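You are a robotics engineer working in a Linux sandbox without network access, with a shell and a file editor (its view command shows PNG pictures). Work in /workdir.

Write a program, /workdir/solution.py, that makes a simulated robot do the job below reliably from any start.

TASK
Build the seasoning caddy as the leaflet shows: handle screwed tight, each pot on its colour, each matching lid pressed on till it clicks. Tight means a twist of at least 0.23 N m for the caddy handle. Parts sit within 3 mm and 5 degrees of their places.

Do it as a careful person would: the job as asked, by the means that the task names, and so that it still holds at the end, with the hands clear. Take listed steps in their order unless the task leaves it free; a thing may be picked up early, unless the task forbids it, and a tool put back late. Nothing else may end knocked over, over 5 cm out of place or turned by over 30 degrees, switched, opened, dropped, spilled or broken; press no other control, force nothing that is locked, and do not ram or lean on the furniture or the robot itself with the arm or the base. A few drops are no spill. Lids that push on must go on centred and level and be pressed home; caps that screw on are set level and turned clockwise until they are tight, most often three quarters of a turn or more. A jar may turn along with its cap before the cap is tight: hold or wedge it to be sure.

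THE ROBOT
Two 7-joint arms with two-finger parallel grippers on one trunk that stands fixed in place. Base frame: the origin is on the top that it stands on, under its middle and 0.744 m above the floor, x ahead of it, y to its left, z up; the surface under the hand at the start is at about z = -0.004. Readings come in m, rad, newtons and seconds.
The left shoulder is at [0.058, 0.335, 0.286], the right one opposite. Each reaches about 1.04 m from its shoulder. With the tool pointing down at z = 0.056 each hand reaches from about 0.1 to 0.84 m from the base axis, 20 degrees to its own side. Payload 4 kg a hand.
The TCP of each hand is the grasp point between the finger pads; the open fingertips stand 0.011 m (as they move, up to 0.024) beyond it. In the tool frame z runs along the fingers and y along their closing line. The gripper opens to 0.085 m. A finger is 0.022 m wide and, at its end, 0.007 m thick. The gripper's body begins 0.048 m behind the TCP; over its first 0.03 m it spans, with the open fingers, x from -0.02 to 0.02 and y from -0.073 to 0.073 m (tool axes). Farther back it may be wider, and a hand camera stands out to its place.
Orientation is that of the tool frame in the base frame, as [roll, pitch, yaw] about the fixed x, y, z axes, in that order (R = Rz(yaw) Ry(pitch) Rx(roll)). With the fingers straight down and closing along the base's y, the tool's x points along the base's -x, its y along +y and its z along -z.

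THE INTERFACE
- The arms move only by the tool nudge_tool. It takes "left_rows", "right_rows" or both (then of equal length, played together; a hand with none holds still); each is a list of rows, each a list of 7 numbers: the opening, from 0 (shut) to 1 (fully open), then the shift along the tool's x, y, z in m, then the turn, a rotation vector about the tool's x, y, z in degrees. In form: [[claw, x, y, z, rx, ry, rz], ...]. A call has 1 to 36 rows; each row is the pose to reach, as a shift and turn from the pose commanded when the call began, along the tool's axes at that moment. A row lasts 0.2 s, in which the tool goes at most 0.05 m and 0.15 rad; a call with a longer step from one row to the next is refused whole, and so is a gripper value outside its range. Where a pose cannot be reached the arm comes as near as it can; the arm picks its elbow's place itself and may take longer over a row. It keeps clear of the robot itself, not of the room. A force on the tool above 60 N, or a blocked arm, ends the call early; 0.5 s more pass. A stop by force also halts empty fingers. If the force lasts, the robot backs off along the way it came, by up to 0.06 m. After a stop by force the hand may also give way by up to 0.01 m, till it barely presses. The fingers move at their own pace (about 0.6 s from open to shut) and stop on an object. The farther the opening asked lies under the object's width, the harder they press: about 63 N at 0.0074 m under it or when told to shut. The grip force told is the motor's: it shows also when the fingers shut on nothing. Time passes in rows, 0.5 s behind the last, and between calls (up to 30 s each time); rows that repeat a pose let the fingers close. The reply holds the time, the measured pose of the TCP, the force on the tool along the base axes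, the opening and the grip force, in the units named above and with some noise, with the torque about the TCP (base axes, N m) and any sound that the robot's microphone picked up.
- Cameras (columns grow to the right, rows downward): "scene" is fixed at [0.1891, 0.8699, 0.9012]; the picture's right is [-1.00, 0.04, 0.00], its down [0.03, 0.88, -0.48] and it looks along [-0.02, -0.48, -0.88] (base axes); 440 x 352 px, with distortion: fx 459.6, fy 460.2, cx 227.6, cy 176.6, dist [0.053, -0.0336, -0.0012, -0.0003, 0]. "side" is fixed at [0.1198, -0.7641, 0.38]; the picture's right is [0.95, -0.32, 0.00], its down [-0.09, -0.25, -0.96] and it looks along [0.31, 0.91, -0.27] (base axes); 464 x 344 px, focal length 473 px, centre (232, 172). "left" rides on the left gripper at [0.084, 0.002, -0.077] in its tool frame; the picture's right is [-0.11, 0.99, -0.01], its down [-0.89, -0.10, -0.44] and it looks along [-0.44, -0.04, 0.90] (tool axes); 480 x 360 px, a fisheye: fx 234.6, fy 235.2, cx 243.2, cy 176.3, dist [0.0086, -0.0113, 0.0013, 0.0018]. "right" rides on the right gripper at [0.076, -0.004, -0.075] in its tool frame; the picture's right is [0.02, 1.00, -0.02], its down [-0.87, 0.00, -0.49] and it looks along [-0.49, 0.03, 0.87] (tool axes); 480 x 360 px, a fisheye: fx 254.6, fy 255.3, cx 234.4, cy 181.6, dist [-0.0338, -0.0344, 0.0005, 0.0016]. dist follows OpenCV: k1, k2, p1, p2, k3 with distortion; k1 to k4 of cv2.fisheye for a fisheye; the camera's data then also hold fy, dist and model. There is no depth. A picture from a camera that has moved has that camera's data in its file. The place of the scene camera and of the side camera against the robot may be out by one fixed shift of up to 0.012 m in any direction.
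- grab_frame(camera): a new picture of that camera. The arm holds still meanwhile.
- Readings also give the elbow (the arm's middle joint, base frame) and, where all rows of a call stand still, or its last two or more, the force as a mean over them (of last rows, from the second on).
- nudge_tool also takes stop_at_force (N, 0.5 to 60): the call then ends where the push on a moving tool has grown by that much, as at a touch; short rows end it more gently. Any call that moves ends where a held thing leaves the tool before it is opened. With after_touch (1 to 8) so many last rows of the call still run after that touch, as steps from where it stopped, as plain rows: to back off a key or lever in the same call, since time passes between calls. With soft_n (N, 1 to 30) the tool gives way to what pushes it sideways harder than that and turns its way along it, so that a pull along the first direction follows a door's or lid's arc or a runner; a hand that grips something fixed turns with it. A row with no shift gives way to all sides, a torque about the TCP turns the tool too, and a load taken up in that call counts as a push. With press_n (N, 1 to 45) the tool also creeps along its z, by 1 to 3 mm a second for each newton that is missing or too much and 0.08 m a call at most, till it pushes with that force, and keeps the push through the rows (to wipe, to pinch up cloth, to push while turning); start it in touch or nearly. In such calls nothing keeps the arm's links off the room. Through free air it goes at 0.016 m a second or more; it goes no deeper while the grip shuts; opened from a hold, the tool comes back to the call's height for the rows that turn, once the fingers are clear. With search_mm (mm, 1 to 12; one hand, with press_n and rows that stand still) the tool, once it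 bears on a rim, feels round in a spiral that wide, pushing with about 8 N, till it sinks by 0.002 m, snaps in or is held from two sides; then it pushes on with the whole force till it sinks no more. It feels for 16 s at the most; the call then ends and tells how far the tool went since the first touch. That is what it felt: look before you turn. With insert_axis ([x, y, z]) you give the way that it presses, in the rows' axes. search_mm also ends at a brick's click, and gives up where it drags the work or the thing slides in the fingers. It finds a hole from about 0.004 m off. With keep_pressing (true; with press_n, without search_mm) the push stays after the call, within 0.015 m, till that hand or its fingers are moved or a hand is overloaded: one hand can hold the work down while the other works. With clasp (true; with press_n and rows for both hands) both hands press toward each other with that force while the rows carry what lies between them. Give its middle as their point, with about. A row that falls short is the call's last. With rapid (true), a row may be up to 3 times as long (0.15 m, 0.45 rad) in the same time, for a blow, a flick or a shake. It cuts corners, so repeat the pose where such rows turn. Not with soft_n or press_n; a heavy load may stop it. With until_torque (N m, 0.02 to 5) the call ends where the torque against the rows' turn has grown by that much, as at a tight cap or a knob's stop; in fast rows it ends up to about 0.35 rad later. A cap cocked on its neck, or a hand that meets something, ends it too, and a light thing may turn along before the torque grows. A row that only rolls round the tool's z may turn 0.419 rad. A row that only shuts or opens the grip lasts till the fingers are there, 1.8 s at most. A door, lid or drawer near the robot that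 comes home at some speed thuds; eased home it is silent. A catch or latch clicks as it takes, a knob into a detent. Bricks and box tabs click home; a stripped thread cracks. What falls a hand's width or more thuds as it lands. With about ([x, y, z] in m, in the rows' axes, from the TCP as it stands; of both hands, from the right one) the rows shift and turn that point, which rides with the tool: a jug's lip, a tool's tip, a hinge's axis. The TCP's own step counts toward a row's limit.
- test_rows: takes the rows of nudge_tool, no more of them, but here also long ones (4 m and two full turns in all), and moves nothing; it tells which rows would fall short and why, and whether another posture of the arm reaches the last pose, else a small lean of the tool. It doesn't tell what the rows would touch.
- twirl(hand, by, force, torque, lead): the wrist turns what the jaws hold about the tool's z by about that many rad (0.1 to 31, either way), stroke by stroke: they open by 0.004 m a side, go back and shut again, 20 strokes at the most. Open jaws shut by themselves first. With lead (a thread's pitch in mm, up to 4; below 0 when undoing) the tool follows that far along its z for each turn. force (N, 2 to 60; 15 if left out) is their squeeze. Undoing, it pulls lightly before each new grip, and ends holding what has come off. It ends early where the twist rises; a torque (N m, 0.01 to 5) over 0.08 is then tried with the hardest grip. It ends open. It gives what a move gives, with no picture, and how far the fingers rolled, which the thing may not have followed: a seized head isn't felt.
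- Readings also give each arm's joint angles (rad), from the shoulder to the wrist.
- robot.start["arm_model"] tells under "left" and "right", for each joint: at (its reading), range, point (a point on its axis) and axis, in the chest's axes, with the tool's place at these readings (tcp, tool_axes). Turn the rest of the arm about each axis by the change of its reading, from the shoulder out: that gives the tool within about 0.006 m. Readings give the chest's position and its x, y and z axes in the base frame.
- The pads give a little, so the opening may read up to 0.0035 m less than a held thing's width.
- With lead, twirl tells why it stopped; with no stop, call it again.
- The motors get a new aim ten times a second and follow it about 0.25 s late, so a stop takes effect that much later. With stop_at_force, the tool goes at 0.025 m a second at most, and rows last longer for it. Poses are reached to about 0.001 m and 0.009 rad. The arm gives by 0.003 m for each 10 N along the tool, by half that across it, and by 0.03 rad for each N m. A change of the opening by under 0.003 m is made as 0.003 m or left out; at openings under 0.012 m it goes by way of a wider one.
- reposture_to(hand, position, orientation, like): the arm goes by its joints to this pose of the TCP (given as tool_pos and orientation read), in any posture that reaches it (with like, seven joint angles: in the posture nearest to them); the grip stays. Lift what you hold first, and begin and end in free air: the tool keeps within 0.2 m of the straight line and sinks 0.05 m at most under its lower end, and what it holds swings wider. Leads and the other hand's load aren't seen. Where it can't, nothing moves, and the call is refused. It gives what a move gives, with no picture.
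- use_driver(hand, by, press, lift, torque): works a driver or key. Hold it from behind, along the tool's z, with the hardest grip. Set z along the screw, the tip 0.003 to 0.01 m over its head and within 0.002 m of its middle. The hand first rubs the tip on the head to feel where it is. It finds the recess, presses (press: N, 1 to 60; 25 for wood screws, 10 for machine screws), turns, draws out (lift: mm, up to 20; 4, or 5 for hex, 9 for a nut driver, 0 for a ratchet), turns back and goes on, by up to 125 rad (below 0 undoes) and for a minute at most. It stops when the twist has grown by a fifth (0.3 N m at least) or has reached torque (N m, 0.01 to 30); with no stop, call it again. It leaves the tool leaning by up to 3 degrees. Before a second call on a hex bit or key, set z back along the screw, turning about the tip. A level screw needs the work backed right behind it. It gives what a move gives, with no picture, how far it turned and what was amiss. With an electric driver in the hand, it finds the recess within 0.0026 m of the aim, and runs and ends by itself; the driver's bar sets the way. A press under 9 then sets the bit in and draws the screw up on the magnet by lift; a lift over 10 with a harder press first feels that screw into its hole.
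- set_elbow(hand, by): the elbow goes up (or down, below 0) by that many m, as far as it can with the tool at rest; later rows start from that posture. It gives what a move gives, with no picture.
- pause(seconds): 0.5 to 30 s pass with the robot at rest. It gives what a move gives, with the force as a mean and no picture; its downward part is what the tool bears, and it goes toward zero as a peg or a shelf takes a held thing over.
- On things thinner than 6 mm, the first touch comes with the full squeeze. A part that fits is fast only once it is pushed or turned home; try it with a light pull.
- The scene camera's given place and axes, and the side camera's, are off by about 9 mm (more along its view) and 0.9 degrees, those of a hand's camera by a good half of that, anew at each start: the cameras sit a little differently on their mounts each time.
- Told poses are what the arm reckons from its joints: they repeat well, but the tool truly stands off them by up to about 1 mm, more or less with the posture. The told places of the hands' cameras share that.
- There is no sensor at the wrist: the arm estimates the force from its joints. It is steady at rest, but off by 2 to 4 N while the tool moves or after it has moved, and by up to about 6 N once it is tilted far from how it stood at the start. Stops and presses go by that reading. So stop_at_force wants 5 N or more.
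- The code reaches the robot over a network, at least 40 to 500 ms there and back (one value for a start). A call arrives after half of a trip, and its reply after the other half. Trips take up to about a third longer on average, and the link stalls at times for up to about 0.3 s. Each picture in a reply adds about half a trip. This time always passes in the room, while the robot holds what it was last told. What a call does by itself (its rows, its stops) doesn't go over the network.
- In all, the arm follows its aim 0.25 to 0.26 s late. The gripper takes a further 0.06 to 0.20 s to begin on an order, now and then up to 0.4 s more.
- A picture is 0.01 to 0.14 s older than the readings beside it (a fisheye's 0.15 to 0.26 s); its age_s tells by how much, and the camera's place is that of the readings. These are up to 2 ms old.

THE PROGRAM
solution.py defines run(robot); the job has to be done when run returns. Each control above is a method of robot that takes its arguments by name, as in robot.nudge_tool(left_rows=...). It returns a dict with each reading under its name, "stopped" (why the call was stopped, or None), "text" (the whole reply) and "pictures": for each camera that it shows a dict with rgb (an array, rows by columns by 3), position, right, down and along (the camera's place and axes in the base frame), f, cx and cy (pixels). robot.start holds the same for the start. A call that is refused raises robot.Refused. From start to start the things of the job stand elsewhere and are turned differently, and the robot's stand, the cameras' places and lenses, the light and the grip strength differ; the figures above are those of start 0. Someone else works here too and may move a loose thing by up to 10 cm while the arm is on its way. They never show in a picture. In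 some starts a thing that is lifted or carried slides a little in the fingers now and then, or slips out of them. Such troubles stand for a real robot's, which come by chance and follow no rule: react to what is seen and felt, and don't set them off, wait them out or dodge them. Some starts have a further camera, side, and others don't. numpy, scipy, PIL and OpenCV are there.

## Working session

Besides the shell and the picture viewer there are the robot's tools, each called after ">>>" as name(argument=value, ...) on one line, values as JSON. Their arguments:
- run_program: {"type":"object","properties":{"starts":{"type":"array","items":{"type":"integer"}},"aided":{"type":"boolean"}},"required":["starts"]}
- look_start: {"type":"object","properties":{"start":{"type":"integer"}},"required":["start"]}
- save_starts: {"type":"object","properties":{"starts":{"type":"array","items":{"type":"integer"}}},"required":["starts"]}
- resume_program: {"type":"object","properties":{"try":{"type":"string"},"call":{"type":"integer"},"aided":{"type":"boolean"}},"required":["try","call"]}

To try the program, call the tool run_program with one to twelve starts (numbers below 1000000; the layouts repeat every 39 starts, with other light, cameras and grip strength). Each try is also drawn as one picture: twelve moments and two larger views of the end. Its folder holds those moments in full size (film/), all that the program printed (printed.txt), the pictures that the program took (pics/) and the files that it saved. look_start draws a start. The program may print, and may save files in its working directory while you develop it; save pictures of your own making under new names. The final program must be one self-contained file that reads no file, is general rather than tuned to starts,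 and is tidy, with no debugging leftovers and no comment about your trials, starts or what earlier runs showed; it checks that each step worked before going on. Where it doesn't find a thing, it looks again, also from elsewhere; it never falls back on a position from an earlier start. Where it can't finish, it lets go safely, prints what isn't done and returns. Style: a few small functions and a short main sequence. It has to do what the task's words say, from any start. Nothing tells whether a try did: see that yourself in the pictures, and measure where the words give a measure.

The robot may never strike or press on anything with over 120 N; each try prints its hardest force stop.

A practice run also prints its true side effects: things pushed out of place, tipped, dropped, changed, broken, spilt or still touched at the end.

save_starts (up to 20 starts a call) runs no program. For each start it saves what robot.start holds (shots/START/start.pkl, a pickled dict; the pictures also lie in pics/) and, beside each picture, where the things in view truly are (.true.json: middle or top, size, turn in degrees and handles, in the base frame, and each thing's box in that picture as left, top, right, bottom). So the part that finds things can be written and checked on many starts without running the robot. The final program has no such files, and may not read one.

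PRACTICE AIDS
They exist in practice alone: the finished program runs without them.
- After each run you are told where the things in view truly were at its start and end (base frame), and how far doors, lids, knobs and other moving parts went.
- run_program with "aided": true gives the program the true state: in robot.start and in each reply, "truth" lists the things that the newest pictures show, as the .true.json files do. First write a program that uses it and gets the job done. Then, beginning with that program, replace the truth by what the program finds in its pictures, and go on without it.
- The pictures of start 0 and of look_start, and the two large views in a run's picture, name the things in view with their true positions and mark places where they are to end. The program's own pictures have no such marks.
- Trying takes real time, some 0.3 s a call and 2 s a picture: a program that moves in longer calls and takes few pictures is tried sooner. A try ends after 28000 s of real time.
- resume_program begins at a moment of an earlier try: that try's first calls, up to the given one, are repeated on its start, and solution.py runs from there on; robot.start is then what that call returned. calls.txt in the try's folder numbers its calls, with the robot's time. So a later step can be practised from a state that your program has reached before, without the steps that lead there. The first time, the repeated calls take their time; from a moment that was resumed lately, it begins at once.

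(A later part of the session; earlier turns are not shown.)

```bash
cd /workdir && cat src/30_parts.py src/40_vision.py
```

```text
# ---------------------------------------------------------------- the parts (mm) and the gripper (m)

COLOURS = ("green", "red", "yellow", "white")
TINTS = (-0.5, -0.45), (1, -0.1), (0.3, -1), (0.05, -0.05), (0.3, -0.2)
WELLS = 36.1 * np.array([[1, 1, 0], [-1, 1, 0], [-1, -1, 0], [1, -1, 0]])
WELL_RADIUS, DISC_RADIUS, WELL_FLOOR = 26.3, 21.2, 14.3


def circle(radius, centre):
    out = compass(np.linspace(0, 360, int(2 * radius) + 8, endpoint=False))
    return centre + radius * out, np.cross(Z, out)


def line(start, end):
    count = int(norm(end - start) / 3) + 1
    return start + np.outer((np.arange(count) + 0.5) / count, end - start), np.tile(unit(end - start), (count, 1))


def joined(curves):
    return [np.vstack(side) for side in zip(*curves)]


class Shape:
    """A turned body: its profile, the rings that show on it and the floor inside it, as (radius, height). It may stand
    on a square slab with four holes: (half its width, its thickness, the height of the holes' floor). It can be held at
    the heights grips, and is put on by the first. In the caddy its foot is at the height seat, and it meets the rod,
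    hole or pot entry above that."""

    def __init__(self, profile, rings=(), floor=None, slab=None, grips=(0,), seat=0, entry=0):
        self.profile, self.floor, self.slab = np.array(profile, float), floor, slab
        self.grips, self.seat, self.entry = grips, seat, entry
        self.height, self.radius = self.profile[-1, 1], slab[0] * 2 ** 0.5 if slab else self.profile[:, 0].max()
        self.marks = [circle(radius, height * Z) for radius, height in rings]
        self.creases = [circle(radius, height * Z) for radius, height in profile]
        if slab:
            for level in (0 * Z, slab[1] * Z):
                corners = np.sign(WELLS) * slab[0] + level
                self.creases += [line(corners[i - 1], corners[i]) for i in range(4)]
                self.creases += [circle(WELL_RADIUS, well + level) for well in WELLS if level[2] > slab[2]]
            self.marks += [circle(DISC_RADIUS, well + slab[2] * Z) for well in WELLS if slab[2] > 0]
        heights = np.arange(1, self.height, 3.0)
        sides = [circle(self.radius_at(height), height * Z) for height in heights]
        self.skin = joined(self.creases + sides)[0]
        self.sketches = np.array([self.sketch(slant, joined(sides)[0]) for slant in range(3, 184, 6)], np.float32)

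    def radius_at(self, height):
        return np.interp(height, self.profile[:, 1], self.profile[:, 0])

    def gap(self, points):
        """About how far the points lie outside the body."""
        x, y, z = np.moveaxis(points, -1, 0)
        gap = np.maximum(np.hypot(x, y) - self.radius_at(z), z - self.height)
        if self.slab:
            half, thickness, floor = self.slab
            hole = np.minimum(WELL_RADIUS - np.hypot(abs(x) - WELLS[0, 0], abs(y) - WELLS[0, 0]), z - floor)
            gap = np.minimum(gap, np.max([abs(x) - half, abs(y) - half, z - thickness, hole], 0))
        return np.maximum(gap, -z)

    def outline(self, eye):
        """Points and directions of the silhouette and of the marks that show from the eye."""
        flanks = []
        for (r0, z0), (r1, z1) in zip(self.profile, self.profile[1:]):
            cosine = (r0 + (r1 - r0) * (eye[2] - z0) / (z1 - z0)) / (norm(eye[:2]) + 1e-9)
            if abs(cosine) < 1:
                for out in compass(heading(eye) + np.degrees(np.arccos(cosine)) * np.array([-1, 1])):
                    flanks.append(line(r0 * out + z0 * Z, r1 * out + z1 * Z))
        points, ways = joined(self.marks + self.creases + flanks)
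        rays = unit(eye - points)[:, None] * np.geomspace(0.7, 70, 30)[:, None]
        shown = self.gap(points[:, None] - rays).min(1) > -0.2
        shown[:sum(len(mark[0]) for mark in self.marks)] = True
        shown &= self.gap(points[:, None] + rays).min(1) > -0.2
        curves = [(points[shown], ways[shown])]
        if self.floor and eye[2] > self.height:
            radius, height = self.floor
            points, ways = circle(radius, height * Z)
            shown = norm((points + (eye - points) * (self.height - height) / (eye[2] - height))[:, :2]) < radius - 1
            curves.append((points[shown], ways[shown]))
        return joined(curves)

    def sketch(self, slant, sides):
        """A few points of the outline, the same a little farther along it, and of the surface, seen at a slant."""
        sight = turn(Y, slant)[:3, 2]
        points, ways = self.outline(self.height / 2 * Z + 350 * sight)
        facing = self.gap(sides[:, None] + np.outer([3, 6, 12, 24, 48], sight)).min(1)
        spread = lambda items: items[np.linspace(0, len(items) - 1, 40).astype(int)]
        return spread(points), spread(points + ways), spread(sides[facing >= 0.6 * facing.max() - 1e-6])


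BASE = Shape([(3.7, 0), (3.7, 84)], slab=(75, 17.7, WELL_FLOOR))
PLATE = Shape([(10.3, 0), (10.3, 24)], [(3.3, 24)], slab=(71, 4, -9), grips=[15.5], seat=44, entry=40)
SPACER = Shape([(10.2, 0), (10.2, 26)], [(3.3, 0), (3.3, 26)], grips=[17], seat=18, entry=66)
HANDLE = Shape([(10.1, 0), (10.2, 18), (7.4, 26), (7.4, 47), (15.4, 55.5), (15.4, 70), (10.8, 73.6)], [(4.2, 0)],
               grips=[62.7, 36, 9], seat=68, entry=16)
POT = Shape([(25, 0), (25, 61), (24, 62)], [(21.9, 62)], floor=(21.9, 4), grips=[50, 31, 12], seat=14.3, entry=34)
LID = Shape([(19.5, 0), (22, 3), (22, 6.5), (25.6, 6.6), (25.6, 8.2), (6.5, 14), (8.2, 23), (8.2, 27.3), (6, 29)],
            [(8.2, 27.3)], grips=[25], seat=70, entry=6.5)


class Part:
    """A part, where it is taken to be, and the views that show it there."""

    def __init__(self, name, shape, colour="wood", size=MM):
        self.name, self.shape, self.colour = name, shape, colour
        self.pose, self.size, self.grip, self.views = None, size, shape.grips[0], []
        self.carried = self.clicked = False

    def frame(self, pose=None):
        """From the shape's millimetres to the robot's base frame."""
        return (self.pose if pose is None else pose) @ np.diag([self.size] * 3 + [1])

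    def middle(self):
        return origin(self.pose) + axis_of(self.pose) * self.size * self.shape.height / 2

    def width(self):
        return 2 * self.size * self.shape.radius_at(self.grip)

    def tilt(self):
        return angle(axis_of(self.pose), Z)

    def skin(self):
        return placed(self.frame(), self.shape.skin)

    def hides(self, points, eye):
        points, eye = placed(inv(self.frame()), points), placed(inv(self.frame()), eye)
        rays, reach = unit(eye - points), np.hypot(self.shape.radius, self.shape.height / 2) + 2
        offset = self.shape.height / 2 * Z - points
        hidden = norm(np.cross(offset, rays)) < reach
        along = np.maximum(3, np.sum(offset * rays, 1)[hidden, None] + np.arange(-reach, reach, 2.5))
        hidden[hidden] = (self.shape.gap(points[hidden, None] + along[..., None] * rays[hidden, None]) < 1).any(1)
        return hidden


def fingertip(width):
    """How far the fingertips stand beyond the TCP at this opening."""
    return np.sqrt(0.057 ** 2 - (width / 2 - 0.006) ** 2) - 0.0327


def gripper_boxes(width):
    """Lower and upper corners of boxes that cover the hand, in the tool frame."""
    y, tip = width / 2, fingertip(width)
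    finger = [[[-.011, y, tip - .02], [.011, y + .008, tip]],
              [[-.011, y, tip - .04], [.011, y + .014, tip - .02]],
              [[-.018, y - .002, tip - .062], [.018, y + .031, tip - .038]],
              [[-.02, 0, -.11], [.02, .063 + y / 4, tip - .058]]]
    other = [np.sort(np.array(box) * [1, -1, 1], 0) for box in finger]
    body = [[[-.038, -.04, -.16], [.038, .04, -.07]], [[-.06, -.025, -.125], [0, .025, -.08]],
            [[.04, -.025, -.12], [.108, .025, -.068]], [[0, -.046, -.19], [.088, .046, -.14]],
            [[-.045, -.045, -.36], [.045, .045, -.15]]]
    return np.array(finger + other + body)


def box_points(boxes, count=2):
    share = np.array(list(itertools.product(np.linspace(0, 1, count), repeat=3)))
    return boxes[:, :1] + share * (boxes[:, 1:] - boxes[:, :1])


# ---------------------------------------------------------------- pictures

BORDER, FULL_EDGE = 60, 64
OPPONENTS = np.float32([[0.3, 1, 0], [0.5, -1, -1], [0.2, 0, 1]])
LEVEL = (1e-4, 1e-4, 0.2)
RANDOM = np.random.default_rng(0)


def blur(image, pixels):
    return cv2.GaussianBlur(image, (0, 0), pixels)


class View:
    """A picture from a hand's camera: where the hand leaves it free, and its edges as vectors of doubled angle."""

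    def __init__(self, arm, picture):
        self.arm, self.picture, self.told, self.maps = arm, picture, camera_pose(picture), {}
        self.free = cv2.erode(np.uint8(blur(self.rgb(), 2).max(2) > 6), np.ones((15, 15)))
        for box in box_points(gripper_boxes(arm.width)[:8], 3):
            cv2.fillConvexPoly(self.free, cv2.convexHull(np.int32(self.pixels(placed(arm.pose, box)))), 0)
        across, down = (cv2.Sobel(self.tones(), -1, *order, scale=1 / 8) for order in ((1, 0), (0, 1)))
        doubled = np.dstack([(down ** 2 - across ** 2).sum(2), -2 * (across * down).sum(2)])
        doubled *= (self.free / (norm(doubled) + blur(norm(doubled), 2) + 3e-4))[..., None]
        self.edges = [np.int8(np.rint(gain * FULL_EDGE * blur(doubled, width))) for width, gain in ((0.6, 1.7), (1.5, 2.2))]

    def rgb(self):
        return blur(np.float32(np.pad(self.picture["rgb"], [(BORDER, BORDER)] * 2 + [(0, 0)])), 0.8)

    def tones(self):
        return cv2.transform(cv2.log(self.rgb() + 16), OPPONENTS.T)

    @property
    def pose(self):
        return self.told @ self.arm.mount_error

    def pixels(self, points):
        x, y, z = np.moveaxis(placed(inv(self.pose), points), -1, 0)
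        radius, lens = np.hypot(x, y) + 1e-9, self.picture
        theta = np.arctan2(radius, z)
        factor = theta * np.polyval([*lens["dist"][::-1], 1], theta ** 2) / radius
        return np.stack([lens["cx"] + lens["f"] * factor * x, lens["cy"] + lens["fy"] * factor * y], -1) + BORDER

    def index(self, pixels):
        whole = np.int64(np.rint(pixels))
        return whole[..., 1] * self.free.shape[1] + whole[..., 0]

    def inside(self, pixels):
        return np.clip(pixels, BORDER / 2, np.array(self.free.shape[::-1]) - BORDER / 2)

    def shows(self, points):
        return self.free.take(self.index(self.inside(self.pixels(points)))) > 0

    def likeness(self, colour):
        """For each pixel, by how many percent it is of this colour. The wood is also darker than most of the picture."""
        tint = self.arm.palette[colour]
        if tint not in self.maps:
            tones, spread = self.tones(), 0.17 + 0.4 * float(norm(np.subtract(tint, self.arm.palette["white"])))
            share = np.exp(-(norm(tones[..., 1:] - np.float32(tint)) / spread) ** 2) * self.free
            if colour == "wood":
                share *= np.clip((np.median(tones[self.free > 0, 0]) - tones[..., 0]) / 0.3, 0, 1) ** 2
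            self.maps[tint] = np.uint8(np.rint(100 * share))
        return self.maps[tint]

    def along(self, index, ways, coarse=False):
        """How strongly edges run these ways at these pixels, summed over the last axis."""
        doubled = (np.complex64(unit(ways) @ [1, 1j]) ** 2).view(np.float32) / FULL_EDGE
        edges = self.edges[coarse].view(np.int16).take(index, mode="clip").view(np.int8)
        return np.einsum("...i,...i", np.float32(edges), doubled)

    def without(self, parts, others):
        """The view with the edges of these parts toned down, as far as the others don't hide them."""
        view, taken = copy.copy(self), np.zeros_like(self.free)
        for part in parts:
            taken.flat[self.index(self.pixels(visible_outline(part, self, others)[0]))] = 1
        view.edges = [np.int8(edges * (1 - 0.75 * cv2.dilate(taken, np.ones((5, 5)))[..., None])) for edges in self.edges]
        return view


def view_weights(views, points, count):
    """For each point, the weights of the so many nearest views that show it."""
    weights = np.array([view.shows(points[:, None] + 0.015 * np.sign(WELLS)).mean(1) ** 2
                        / norm(points - origin(view.pose)) ** 2 for view in views])
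    return weights * (weights >= np.sort(weights, 0)[-count:][0])


def nearest(views, point, count):
    return list(itertools.compress(views, view_weights(views, point[None], count)[:, 0]))


def match(part, poses, offsets, views, coarse=False):
    """How well the part's outline and colour agree with the pictures (0 to 1), for each pose and each offset from it."""
    middles = origin(poses) + axis_of(poses) * part.size * part.shape.height / 2
    total, seen = np.zeros((2, len(poses), len(offsets)))
    for view, weight in zip(views, view_weights(views, middles, 4 if coarse else 6)):
        some = weight > 0
        if not some.any():
            continue
        eye = np.einsum("ni,nij->nj", origin(view.pose) - middles[some], poses[some, :3, :3]) * (not part.shape.slab)
        sketch = part.shape.sketches[np.int32(angle(eye, Z) / 6), :, ::1 + coarse]
        edge, onward, surface = view.pixels(placed(part.frame(poses[some] @ turn(Z, heading(eye))), sketch.swapaxes(0, 1)))
        moves = view.index(view.pixels(middles[some, None] + offsets) - view.pixels(middles[some, None]))[..., None]
        index = lambda pixels: view.index(view.inside(pixels))[:, None] + moves
        outline = view.along(index(edge), (onward - edge)[:, None], coarse) / edge.shape[1]
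        colour = view.likeness(part.colour).take(index(surface[:, ::3]), mode="clip").mean(2) / 100
        total[some] += weight[some, None] * outline * (0.2 + 0.8 * np.sqrt(colour))
        seen[some] += weight[some, None] * view.free.take(index(edge[:, ::1 + coarse]), mode="clip").mean(2)
    return total / np.maximum(seen, 7) * np.where(poses[:, 2, 2:3] < (-0.4 if part.colour == "wood" else 0.6), 0.8, 1)


def lowest(part, poses):
    radius, height = part.shape.profile.T * part.size
    up = axis_of(poses)
    return origin(poses)[..., 2:] + (up[..., 2:] * height - norm(up[..., :2])[..., None] * radius).min(-1, keepdims=True)


def first_guesses(part, views, tiles, level):
    """The part standing, leaning or lying on those tiles that show its colour."""
    spots = tiles[:, None] + np.array(grid([-0.012, 0, 0.012], [-0.012, 0, 0.012], [0.005, 0.025])).T
    weights = view_weights(views, tiles, 6)
    colour = [view.likeness(part.colour).take(view.index(view.inside(view.pixels(spots)))).max(1) for view in views]
    colour = np.sum(weights * colour, 0) / (weights.sum(0) + 1e-9)
    tiles = tiles[colour >= min(20, colour.max())]
    tilts = [(0, 1), (14, 6), (28, 10), (88, 24), (130, 10), (180, 1)] + [(60, 14)] * part.carried
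    if part.shape.slab:
        tilts = [(0, 1)] + [(10, 6), (22, 10)] * part.carried
    turns = np.vstack([turn(compass(np.arange(count) * 360 / count), tilt) @ turn(Z, yaw)
                       for tilt, count in tilts for yaw in np.arange(0, 90, 7.5 if part.shape.slab else 90)])
    turns = turns @ shift(-part.size * part.shape.height / 2 * Z)
    return (shift(tiles[:, None] - lowest(part, turns) * Z) @ turns).reshape(-1, 4, 4)


def locate(part, views, centre, reach, others):
    """Gives the part its best pose within reach (x, y) of the centre, and returns its evidence. The part rests at the
    centre's height, or by up to a board's thickness under it."""
    tiles = centre + np.array(grid(*(0.04 * np.arange(-(half // 0.04), half // 0.04 + 1) for half in reach), [0])).T
    taken = [spatial.ConvexHull(other.skin()[:, :2]).equations for other in others if lowest(other, other.pose) > centre[2] - 0.015]
    middle = shift(part.size * part.shape.height / 2 * Z)

    def settle(poses, offsets, coarse):
        scores = match(part, poses, offsets, views, coarse)
        scores *= abs(lowest(part, poses) + offsets[:, 2] - centre[2] + 0.006) < 0.009
        poses = shift(offsets[scores.argmax(1)]) @ poses
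        vacant = np.all([((poses @ middle)[:, [0, 1, 3], 3] @ sides.T).max(1) > 0 for sides in taken], 0)
        return poses, scores.max(1) * np.where(vacant, 1, 0.6)

    def best(poses, *how):
        return map(np.concatenate, zip(*(settle(some, *how) for some in np.array_split(poses, len(poses) // 200 + 1))))

    across = np.arange(-0.0175, 0.02, 0.005)
    poses, scores = best(first_guesses(part, views, tiles, centre[2]), np.array(grid(across, across, [-0.001, -0.01])).T, True)
    poses = poses[np.argsort(-scores)[:600]]
    near = norm(origin(poses @ middle)[:, None] - origin(poses @ middle)) < 0.02
    poses = poses[np.tril(near, -1).sum(1) < 4]
    wobble = np.array([0.02, 0.02, 0.06] if part.shape.slab else [0.15] * 3)
    for spread, count in ((1, 60), (0.7, 30), (0.5, 12), (0.3, 6)):
        steps = RANDOM.normal(0, spread * wobble, (len(poses[:count]), 12, 3)) * (np.arange(12) > 0)[:, None]
        poses = (poses[:count, None] @ middle @ rigid(0 * Z, steps) @ inv(middle)).reshape(-1, 4, 4)
        poses, scores = best(poses, np.array(grid(*[range(-2, 3)] * 3)).T * [0.0015, 0.0015, 0.0025] * spread, False)
        winners = np.arange(0, len(poses), 12) + scores.reshape(-1, 12).argmax(1)
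        poses = poses[winners[np.argsort(-scores[winners])]]
    part.pose = poses[0]
    fit([part], nearest(views, part.middle(), 6), others, (2, 2, 2))
    return evidence(part, views, others)


def agreement(part, views, pose=None):
    return match(part, np.array([part.pose if pose is None else pose]), np.zeros((1, 3)), views)[0, 0]


def visible_outline(part, view, others):
    eye = origin(view.pose)
    points, ways = part.shape.outline(placed(inv(part.frame()), eye)[0])
    points, ways = placed(part.frame(), points), rotated(part.pose, ways)
    shown = view.shows(points)
    for other in others:
        if other is not part and other.pose is not None:
            shown &= ~other.hides(points, eye)
    return points[shown], ways[shown]


def support(group, views, others, moves=np.eye(4)[None]):
    """For each move of a rigid group of parts, how much of its outline then lies on edges (0 to 1)."""
    total, seen = np.full(len(moves), 2.0), np.full(len(moves), 4.0)
    for view in views:
        points, ways = joined(visible_outline(part, view, others) for part in group)
        points, ways = points[::len(points) // 150 + 1], ways[::len(points) // 150 + 1]
        for some in np.array_split(np.arange(len(moves)), len(moves) // 500 + 1):
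            edge, onward = (view.pixels(placed(moves[some], spots)) for spots in (points, points + MM * ways))
            index = view.index(view.inside(edge))
            total[some] += view.along(index, onward - edge)
            seen[some] += view.free.take(index).sum(1)
    return total / np.maximum(seen, np.median(seen))


def evidence(part, views, others):
    """How plainly the views show the part at its pose (0 to 1)."""
    shown = support([part], nearest(views, part.middle(), 6), others)[0]
    return np.sqrt(max(0, shown) * max(0, agreement(part, views)))


def edge_offsets(part, view, others, reach):
    """Points of the part's outline, their pixels per metre across it, and how many pixels off the edges lie."""
    points, ways = visible_outline(part, view, others)
    pixels = view.pixels(points)
    slopes = (view.pixels(points[:, None] + 1e-5 * np.eye(3)) - pixels[:, None]) / 1e-5
    across = unit(np.einsum("ni,nij->nj", ways, slopes))[:, ::-1] * [1, -1]
    steps = np.arange(-reach - 1, reach + 1.01, 0.25)
    if not len(points):
        return points, points, np.zeros(0), np.zeros(0)
    strips = cv2.remap(view.rgb(), np.float32(pixels[:, None] + across[:, None] * steps[:, None]), None, cv2.INTER_CUBIC) + 16
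    strips = strips / strips.mean(1, keepdims=True) @ OPPONENTS
    contrast = ndimage.gaussian_filter1d(norm(strips[:, 6:] - strips[:, :-6]), 1.5, mode="nearest")
    before, at, after, steps = contrast[:, :-2], contrast[:, 1:-1], contrast[:, 2:], steps[4:-4]
    peaks = at * ((at > before) & (at >= after))
    pick = np.arange(len(points)), (peaks * np.exp(-(steps / reach) ** 2)).argmax(1)
    offsets = steps[pick[1]] + 0.125 * np.clip((before - after) / (before + after - 2 * at - 1e-9), -1, 1)[pick]
    return points, np.einsum("nij,nj->ni", slopes, across), offsets, np.clip(peaks[pick] / 0.15 - 0.15, 0, 1)


def fit(group, views, others=(), reaches=(4, 3, 2, 2), doubt=(0.01, 0.2), axes=DOWN, calibrate=False):
    """Moves a rigid group of parts so that its outline lies on the pictures' edges. doubt: how far (m, rad) its pose
    may be out along and about the axes. With calibrate, also corrects the parts' size and how the cameras sit on the hands."""
    arms = list(dict.fromkeys(view.arm for view in views)) * calibrate
    doubts = np.r_[doubt[0] * np.ones(3), doubt[1] * np.ones(3), 0.1 if calibrate else 0.02, ([0.005] * 3 + [0.01] * 3) * len(arms)]
    moved = np.zeros(len(doubts))
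    for reach in reaches:
        pivot, rows = group[0].middle(), [np.zeros(len(doubts) + 2)]
        for view, part in itertools.product(views, group):
            points, slopes, offsets, weights = edge_offsets(part, view, others, reach)
            columns = [rotated(inv(axes), v) for v in (slopes, np.cross(points - pivot, slopes))]
            columns += [np.sum(slopes * (points - (origin(part.pose) if calibrate else part.middle())), 1)]
            for arm in arms:
                columns += [-rotated(inv(view.pose), v) * (arm is view.arm)
                            for v in (slopes, np.cross(points - origin(view.pose), slopes))]
            rows.append(np.column_stack(columns + [offsets, weights]))
        rows = np.vstack(rows)
        system, offsets, step = rows[:, :-2] * doubts, rows[:, -2], 0 * moved
        for scale in (1, 0.5, 0.3, 0.3):
            weighted = system.T * 0.5 * rows[:, -1] / (1 + ((offsets - system @ step) / (scale * reach)) ** 2)
            step = np.linalg.solve(weighted @ system + np.eye(len(step)), weighted @ offsets - moved)
        moved, step = moved + step, step * doubts
        moved[6] *= calibrate
        for part in group:
            part.pose = about(pivot, rigid(*rotated(axes, step[:6].reshape(2, 3)))) @ part.pose
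            part.size *= 1 + calibrate * step[6]
        for arm, change in zip(arms, step[7:].reshape(-1, 2, 3)):
            arm.mount_error = arm.mount_error @ rigid(*change)


def stand_up(part):
    part.pose = about(part.middle(), swing(axis_of(part.pose), Z)) @ part.pose


def refine(part, views, others):
    """Fits a loose part, and settles which end is its top. One that is nearly upright stands flat."""
    fit([part], views, others)
    flipped = about(part.middle(), turn(part.pose[:3, 0], 180)) @ part.pose
    if part.shape is SPACER and part.tilt() > 135:
        part.pose = flipped
    if part.shape is POT and part.tilt() > 45 and agreement(part, views, flipped) > agreement(part, views):
        part.pose = flipped
        fit([part], views, others)
    if part.tilt() < (1.5 if part.shape.slab else 6):
        stand_up(part)
        fit([part], views, others, (2, 2), (0.01, LEVEL))


def snap(group, views, others, moves, penalties=0):
    """Gives a rigid group of parts that one of the moves which puts it best on the pictures' edges."""
    move = moves[np.argmax(support(group, views, others, moves) - penalties)]
    for part in group:
        part.pose = move @ part.pose


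def read_discs(base, views):
    """Gives each camera its palette from the discs in the base, and returns the wells by colour, if all are there."""
    ring = circle(12, WELL_FLOOR * Z)[0]
    spots = placed(base.frame(), np.array([well + ring for well in WELLS] + [ring + 4 * Z]))
    readings = {view: view.tones().reshape(-1, 3)[view.index(view.inside(view.pixels(spots))), 1:] for view in views}
    tints = np.median(list(readings.values()), (0, 2))
    contrasts = lambda green, red, yellow, white: [white[0] - green[0], red[0] - white[0], white[1] - yellow[1]]
    order = list(max(itertools.permutations(range(4)), key=lambda order: np.sum(tints[list(order)] * TINTS[:4])))
    if min(contrasts(*tints[order])) < 0.2:
        return None
    for arm in {view.arm for view in views}:
        own = np.median([readings[view] for view in views if view.arm is arm], (0, 2))
        arm.palette = dict(zip(COLOURS + ("wood",), map(tuple, own[order + [4]])))
    return dict(zip(COLOURS, WELLS[order]))
```

```bash
cd /workdir && cat src/50_plans.py src/60_bench.py
```

```text
# ---------------------------------------------------------------- choosing how to hold a part

Plan = collections.namedtuple("Plan", "cost arm stance grip grasp goal final")
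SPINS, PITCHES, BITES = np.arange(0, 360, 15), np.arange(-140, 141, 10), (0.008, 0.004)
SLACK, IMPOSSIBLE = 0.012, 100


def grasps(part):
    """Tool poses in the part's frame, all round its axis and pitched about the closing line, and what they cost."""
    spin, pitch, bite = grid(SPINS, PITCHES, BITES)
    poses = shift(part.size * part.grip * Z) @ turn(Z, spin) @ turn(Y, pitch) @ DOWN
    poses = poses @ shift(np.outer(bite - fingertip(part.width()), Z))
    free = clearance(poses, gripper_boxes(part.width() + 0.004), part.size * part.shape.skin[::3]) > 0.0005
    return poses, np.where(free, abs(pitch) / 20 + 500 * (BITES[0] - bite), IMPOSSIBLE)


def obstacles(bench, but):
    """Points on the arms' columns, the mast and all parts but one."""
    posts = [circle(55, arm.shoulder * (X + Y) / MM + height * Z) for arm in bench.arms for height in range(0, 400, 15)]
    posts += [circle(62, height * Z) for height in range(0, 121, 15)]
    points = np.vstack([part.skin() for part in bench.parts if part is not but] + [joined(posts)[0][::5] * MM])
    return points[np.unique(np.int32(points // 0.005), axis=0, return_index=True)[1]]


def clearance(poses, boxes, points):
    """The least gap between the boxes of the hand and the points, for a stack of tool poses."""
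    gaps = []
    for some in np.array_split(poses, len(poses) // 50 + 1):
        local = np.moveaxis(np.float32(placed(inv(some), points)), -1, 0).copy()
        gaps += list(np.min([(abs(local - middle[:, None, None]) - half[:, None, None]).max(0).min(1, initial=1)
                             for middle, half in np.float32([(box.mean(0), np.ptp(box, axis=0) / 2) for box in boxes])], 0))
    return np.array(gaps)


def strain(bench, part, pose, tools):
    """For each arm, how awkward it is to hold the part at this pose from each of the tool poses, and to open the
    fingers there."""
    sweep = np.array([gripper_boxes(part.width()), gripper_boxes(part.width() + SLACK)])
    boxes, base = np.stack([sweep.min((0, 2)), sweep.max((0, 2))], 1), origin(bench.base.pose)
    corners = box_points(boxes).reshape(-1, 3)
    x, y, z = np.moveaxis(placed(tools, corners) - base, -1, 0)
    able = (z > np.where(corners[:, 2] > 0, lowest(part, pose) - base[2] + 0.001, 0.008)).all(1)
    able = np.array([able & arm.reaches(tools) for arm in bench.arms])
    points, gap = obstacles(bench, part), np.zeros(len(tools))
    away = norm((points - origin(pose))[:, :2])
    gap[able.any(0)] = clearance(tools[able.any(0)], boxes, points[(away > 0.005) & (away < 0.2 + points[:, 2])])
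    behind = np.minimum(x - 0.15 - 0.35 * z, np.maximum(abs(y) - 0.16, x + base[0] - 0.68)).max(1).clip(0)
    cost = (angle(axis_of(tools), -Z) / 35) ** 2 + 150 * behind + 6 * (1 - gap / 0.012).clip(0) ** 2
    cost = cost + [((norm(arm.wrist(arm.overhead(tools))) - 0.52) / 0.2) ** 4 for arm in bench.arms]
    for arm, failed in bench.failures:
        alike = np.exp(-(norm(rotvec_of(inv(failed) @ tools)) / 0.4) ** 2 - (norm(origin(tools - failed)) / 0.05) ** 2)
        cost[bench.arms.index(arm)] += 4 * alike
    return np.where(able, cost + IMPOSSIBLE * (gap < -0.002), 10 * IMPOSSIBLE)


def stances(part):
    """The poses that the part may be taken to have. Round parts get a level y axis."""
    if part.shape.slab:
        return [part.pose]
    ups = [axis_of(part.pose), -axis_of(part.pose)][:1 + (part.shape is SPACER and part.tilt() > 45)]
    foot = shift(-part.size * part.shape.height / 2 * Z)
    return [shift(part.middle()) @ turn(Z, heading(up)) @ turn(Y, angle(up, Z)) @ foot for up in ups]


def resting_poses(bench, part, turns):
    """The part, turned in these ways, on the freest spots of the board beside the base."""
    spots = origin(bench.base.pose) + np.array(grid([-0.02, 0.03, 0.08], np.r_[-28:-11, 12:29] / 100, [0])).T
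    room = spatial.cKDTree(obstacles(bench, part)[:, :2]).query(spots[:, :2])[0].reshape(6, -1)
    spots = spots.reshape(6, -1, 3)[range(6), room.argmax(1)][room.max(1) >= min(0.05, room.max())]
    turns = turns @ shift(-part.size * part.shape.height / 2 * Z)
    return (shift(spots[:, None] - lowest(part, turns) * Z) @ turns).reshape(-1, 4, 4)


def plans(bench, part, grip, goals, final):
    """For each of the goals, the best way to bring the part there while it is held at this height."""
    part.grip, turns = grip, 4 if part.shape.slab else len(SPINS)
    holds, extra = grasps(part)
    costs = lambda pose: (strain(bench, part, pose, pose @ holds) + extra / 2).reshape(len(bench.arms), turns, -1)
    starts, seated = [(stance, costs(stance)) for stance in stances(part)], costs(bench.seat(part))
    for goal in goals:
        end = costs(goal)
        onward = 0 if final else 2 + np.min(end.min(1) + seated.min(1)) if grip == part.shape.grips[0] else 12
        for stance, start in starts:
            total = start[:, :, None] + end[:, None]
            hand, taken, given, kind = np.unravel_index(total.argmin(), total.shape)
            first, last = holds.reshape(turns, -1, 4, 4)[[taken, given], kind]
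            yield Plan(total.min() + onward, bench.arms[hand], stance, grip, first, goal @ last, final)


def best_plan(bench, part):
    """How to bring the part to its seat or, where that is better done with a second grasp, to a spot on the board."""
    found, rests = list(plans(bench, part, part.shape.grips[0], [bench.seat(part)], True)), turn(Z, [0])
    for good, grip in zip((9, 16, 20, 20), part.shape.grips[:1] + part.shape.grips):
        if min(plan.cost for plan in found) > good:
            found += plans(bench, part, grip, resting_poses(bench, part, rests), False)
        if part.shape not in (PLATE, LID):
            rests = np.vstack([rests[:1], turn(Z, np.arange(0, 360, 60)) @ turn(Y, 88)])
    plan = min(found, key=lambda plan: plan.cost)
    part.pose, part.grip = plan.stance, plan.grip
    return plan


# ---------------------------------------------------------------- what is where

def viewpoint(arm, target, lean, yaw, distance, earlier):
    """The pose in reach that points at the target, near the wished lean and yaw, and not from where earlier views were taken."""
    tilt, bearing, extra = grid(np.arange(0, 51, 5), np.arange(0, 360, 20), np.arange(-180, 180, 20))
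    back = (turn(Z, bearing) @ turn(Y, tilt))[:, :3, 2]
    poses = shift(target) @ swing(Z, back) @ turn(Z, yaw + extra) @ DOWN @ shift([0.36 * distance - 0.05, 0, -distance])
    poses = shift((0.2 - origin(poses)[:, 2:]).clip(0) * Z) @ poses
    wrist = arm.wrist(poses) + arm.shoulder
    fine = arm.reaches(poses) & (wrist[:, 0] < 0.56) & (wrist[:, 0] > 0.14)
    fine &= norm((origin(poses) - arm.shoulder)[:, :2]) > 0.18
    if not fine.any():
        raise Blocked(f"the {arm.name} hand cannot look there")
    cost = angle(back, lean + Z) + 0.2 * abs(extra) + 1000 * ~fine
    for view in earlier:
        cost += 3 * (30 - angle(origin(poses @ arm.mount) - target, origin(view.pose) - target)).clip(0)
    return poses[cost.argmin()]


class Bench:
    """The arms, the parts and what is known about them. The caddy is the base with all that is on it so far."""

    def __init__(self, robot):
        self.arms = [Arm(robot, "left"), Arm(robot, "right")]
        self.parts = [Part("base", BASE), Part("spacer", SPACER), Part("plate", PLATE), Part("handle", HANDLE)]
        self.parts += [Part(f"{colour} {name}", shape, colour) for name, shape in (("pot", POT), ("lid", LID))
                       for colour in COLOURS]
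        self.base, self.plate, self.caddy = self.parts[0], self.parts[2], self.parts[:1]
        self.wells, self.failures = None, []

    def seat(self, part):
        return self.base.pose @ shift(part.size * (self.wells.get(part.colour, 0) + part.shape.seat * Z))

    def loose(self):
        return [part for part in self.parts if part not in self.caddy]

    @contextlib.contextmanager
    def trying(self, arm, tool):
        """Notes a tool pose that fails, so that the next plan differs."""
        self.failures.append((arm, tool))
        yield
        self.failures.pop()

    def go(self, arm, pose):
        """Sends an arm to the pose, after swinging the other one out of its way."""
        other = self.arms[arm is self.arms[0]]
        nearest_y = max(other.side * origin(pose @ shift(-back * Z))[1] for back in (0, arm.hand))
        out, stands = nearest_y + 0.28 - abs(other.shoulder[1]), origin(other.pose) - other.shoulder
        if other.side * stands[1] < min(out, 0.23) or norm(stands[:2]) > 0.25 or stands[2] < 0.03:
            bearing = other.side * np.degrees(np.arcsin(np.clip((out + 0.1) / 0.24, -0.3, 1)))
            other.travel(shift(other.shoulder + 0.24 * compass(bearing) + 0.04 * Z) @ turn(Z, bearing - 90 * other.side) @ DOWN)
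        arm.travel(pose)

    def look(self, arm, target, lean, yaw, distance, earlier=()):
        self.go(arm, viewpoint(arm, target, lean, yaw, distance, earlier))
        arm.opening = FULL_OPENING
        return arm.look()

    def inspect(self, arm, target, yaw, earlier=()):
        """The earlier views and two close ones from new sides, with the hand turned by about this yaw."""
        views, target = list(earlier), target * (X + Y) + (origin(self.base.pose) + 0.02) * Z
        for side in (-0.4, 0.4):
            views.append(self.look(arm, target, side * compass(yaw + 90), yaw, 0.19, views))
        return views

    def survey(self, spread=1):
        """Pictures from both hands: of the base from all round, and of the table on either side of it."""
        views, spin = [], RANDOM.uniform(-20, 20)
        shots = [((0, 0), (0, 0), 0, 0.2), ((0, 0), (-0.45, 0), 120, 0.24),
                 ((0, 0), (0.2, -0.2), 240, 0.24), ((0, 0), (0.3, 0.4), 300, 0.24)]
        for spot, yaws in (((-0.11, 0.14), (270, 180)), ((0.11, 0.14), (90, 0)),
                           ((0.11, 0.32), (180, 90)), ((-0.11, 0.32), (270, 0))):
            shots += [(spot, (0, 0), yaw, 0.26) for yaw in yaws]
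        for arm, (spot, lean, yaw, distance) in itertools.product(self.arms, shots):
            spot, lean = np.array([spot, lean]) @ [X, arm.side * Y]
            with contextlib.suppress(Blocked):
                views.append(self.look(arm, origin(self.base.pose) + spread * spot, lean, arm.side * yaw + spin, distance))
        if not views:
            raise Blocked("the hands cannot look around")
        return views

    def spot_base(self, view, centre):
        """Finds the base roughly in one picture: the best square slab that has the four discs."""
        found = []
        for size in (0.95 * MM, MM, 1.05 * MM):
            slabs = []
            for _ in range(2):
                slab = Part("slab", BASE, size=size)
                score = locate(slab, [view.without(slabs, ())], centre, (0.16, 0.28), slabs)
                slabs.append(slab)
                if read_discs(slab, [view]):
                    found.append((score, size, slab.pose))
                    break
        if found:
            _, self.base.size, self.base.pose = max(found)
            fit([self.base], [view], doubt=(0.005, LEVEL), calibrate=True)
            stand_up(self.base)
        return bool(found)

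    def calibrate(self, views):
        """Measures the base, and with it the size of all parts and how the cameras sit. Tells whether all agrees."""
        fit([self.base], nearest(views, self.base.middle(), 20), (), (12, 12, 8, 6, 4, 3, 2, 2), (0.02, LEVEL), calibrate=True)
        close = nearest(views, self.base.middle(), 10)
        for part in self.parts:
            part.size = self.base.size
        self.wells = read_discs(self.base, close)
        return self.wells and np.sort([support([self.base], [view], ())[0] for view in close])[1] > 0.25

    def seek(self, part, views, centre, reach, others):
        """Looks for the part around the centre and, once it has been carried, on the caddy too. Returns its evidence."""
        foot = origin(self.base.pose)
        found = [(locate(part, views, centre * (X + Y) + foot * Z, reach, others), part.pose)]
        if part.carried and (abs(centre - foot)[:2] - reach < 0.08).all():
            found += [(locate(part, views, foot + part.size * level * Z, (0.08, 0.08), others), part.pose)
                      for level in range(19, 84, 16)]
            part.pose = self.seat(part)
            found += [(evidence(part, views, others), part.pose)]
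        score, part.pose = max(found, key=lambda pair: pair[0])
        return score

    def find_loose(self, views, spread=1):
        known, unexplained = list(self.caddy), [view.without(self.caddy, self.caddy) for view in views]
        for part in sorted(self.loose(), key=lambda part: (PLATE, HANDLE, LID, POT, SPACER).index(part.shape)):
            score = self.seek(part, unexplained, origin(self.base.pose), (0.28 * spread, 0.52 * spread), known)
            part.views = nearest(views, part.middle(), 6)
            refine(part, part.views, known)
            note(part, "survey", score)  # DEV
            known.append(part)
            unexplained = [view.without([part], known) for view in unexplained]

    def find_all(self):
        between = np.mean([origin(arm.pose)[1] for arm in self.arms])
        for x, y in ((0.32, between - 0.05), (0.3, between - 0.15), (0.34, between + 0.1), (0.32, -0.3), (0.32, 0), (0.32, 0.3)):
            centre = np.array([x, y, 0.012])
            if self.spot_base(self.look(self.arms[int(y < 0)], centre, 0 * Z, 0, 0.33), centre):
                views = self.survey()
                if self.calibrate(views):
                    note(self.base, "calibrated", str(self.base.size)[:8])  # DEV
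                    return self.find_loose(views)
                for arm in self.arms:
                    arm.mount_error = np.eye(4)
        raise Trouble("the base is nowhere to be seen")

    def look_around(self, part, spread):
        """Finds the caddy and all loose parts anew. The last views of this part show where it is not."""
        views = self.survey(spread)
        self.track_caddy(nearest(views, self.base.middle(), 4))
        self.find_loose(views + part.views[-2:], spread)

    def refind(self, part, views):
        """Tells whether the last two views show the loose part where it was taken to be. If not, seeks it in all of them."""
        others = [other for other in self.parts if other is not part]
        unexplained = [view.without(others, others) for view in views]
        part.views = part.views[-6:] + views[-2:]
        refine(part, part.views, others)
        pose, score = part.pose, evidence(part, unexplained[-2:], others)
        note(part, "refind", score)  # DEV
        if score > 0.55 or self.seek(part, unexplained, part.middle(), (0.125, 0.125), others) < score + 0.12:
            part.pose = pose
            return score > (0.18 if norm(origin(pose - self.seat(part))) < 0.01 else 0.3)
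        part.views = list(views)
        refine(part, views, others)
        note(part, "SOUGHT", evidence(part, unexplained, others))  # DEV
        return False

    def track_caddy(self, views):
        """Measures where the caddy stands, which may have been moved some way."""
        doubt = (0.003, 0.003, 0.0002), LEVEL
        fit(self.caddy, views, self.parts, doubt=doubt)
        note(self.base, "caddy", support(self.caddy, views, self.parts))  # DEV
        if support(self.caddy, views, self.parts)[0] < 0.5:
            x, y, yaw = grid(*[np.arange(-36, 37) * 0.003] * 2, np.radians(np.arange(-30, 31, 3)))
            moves = about(origin(self.base.pose), rigid(np.c_[x, y, 0 * x], np.outer(yaw, Z)))
            snap(self.caddy, views, self.parts, moves, np.minimum(0.1, 10 * np.hypot(x, y) + 0.3 * abs(yaw)))
            fit(self.caddy, views, self.parts, doubt=doubt)
            note(self.base, "caddy SOUGHT", support(self.caddy, views, self.parts))  # DEV
            if support(self.caddy, views, self.parts)[0] < 0.3:
                raise Missing("the caddy is not where it was")

    def inspect_caddy(self, arm, tool):
        views = self.inspect(arm, origin(self.base.pose), yaw_of(tool))
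        self.track_caddy(views)
        return views
```

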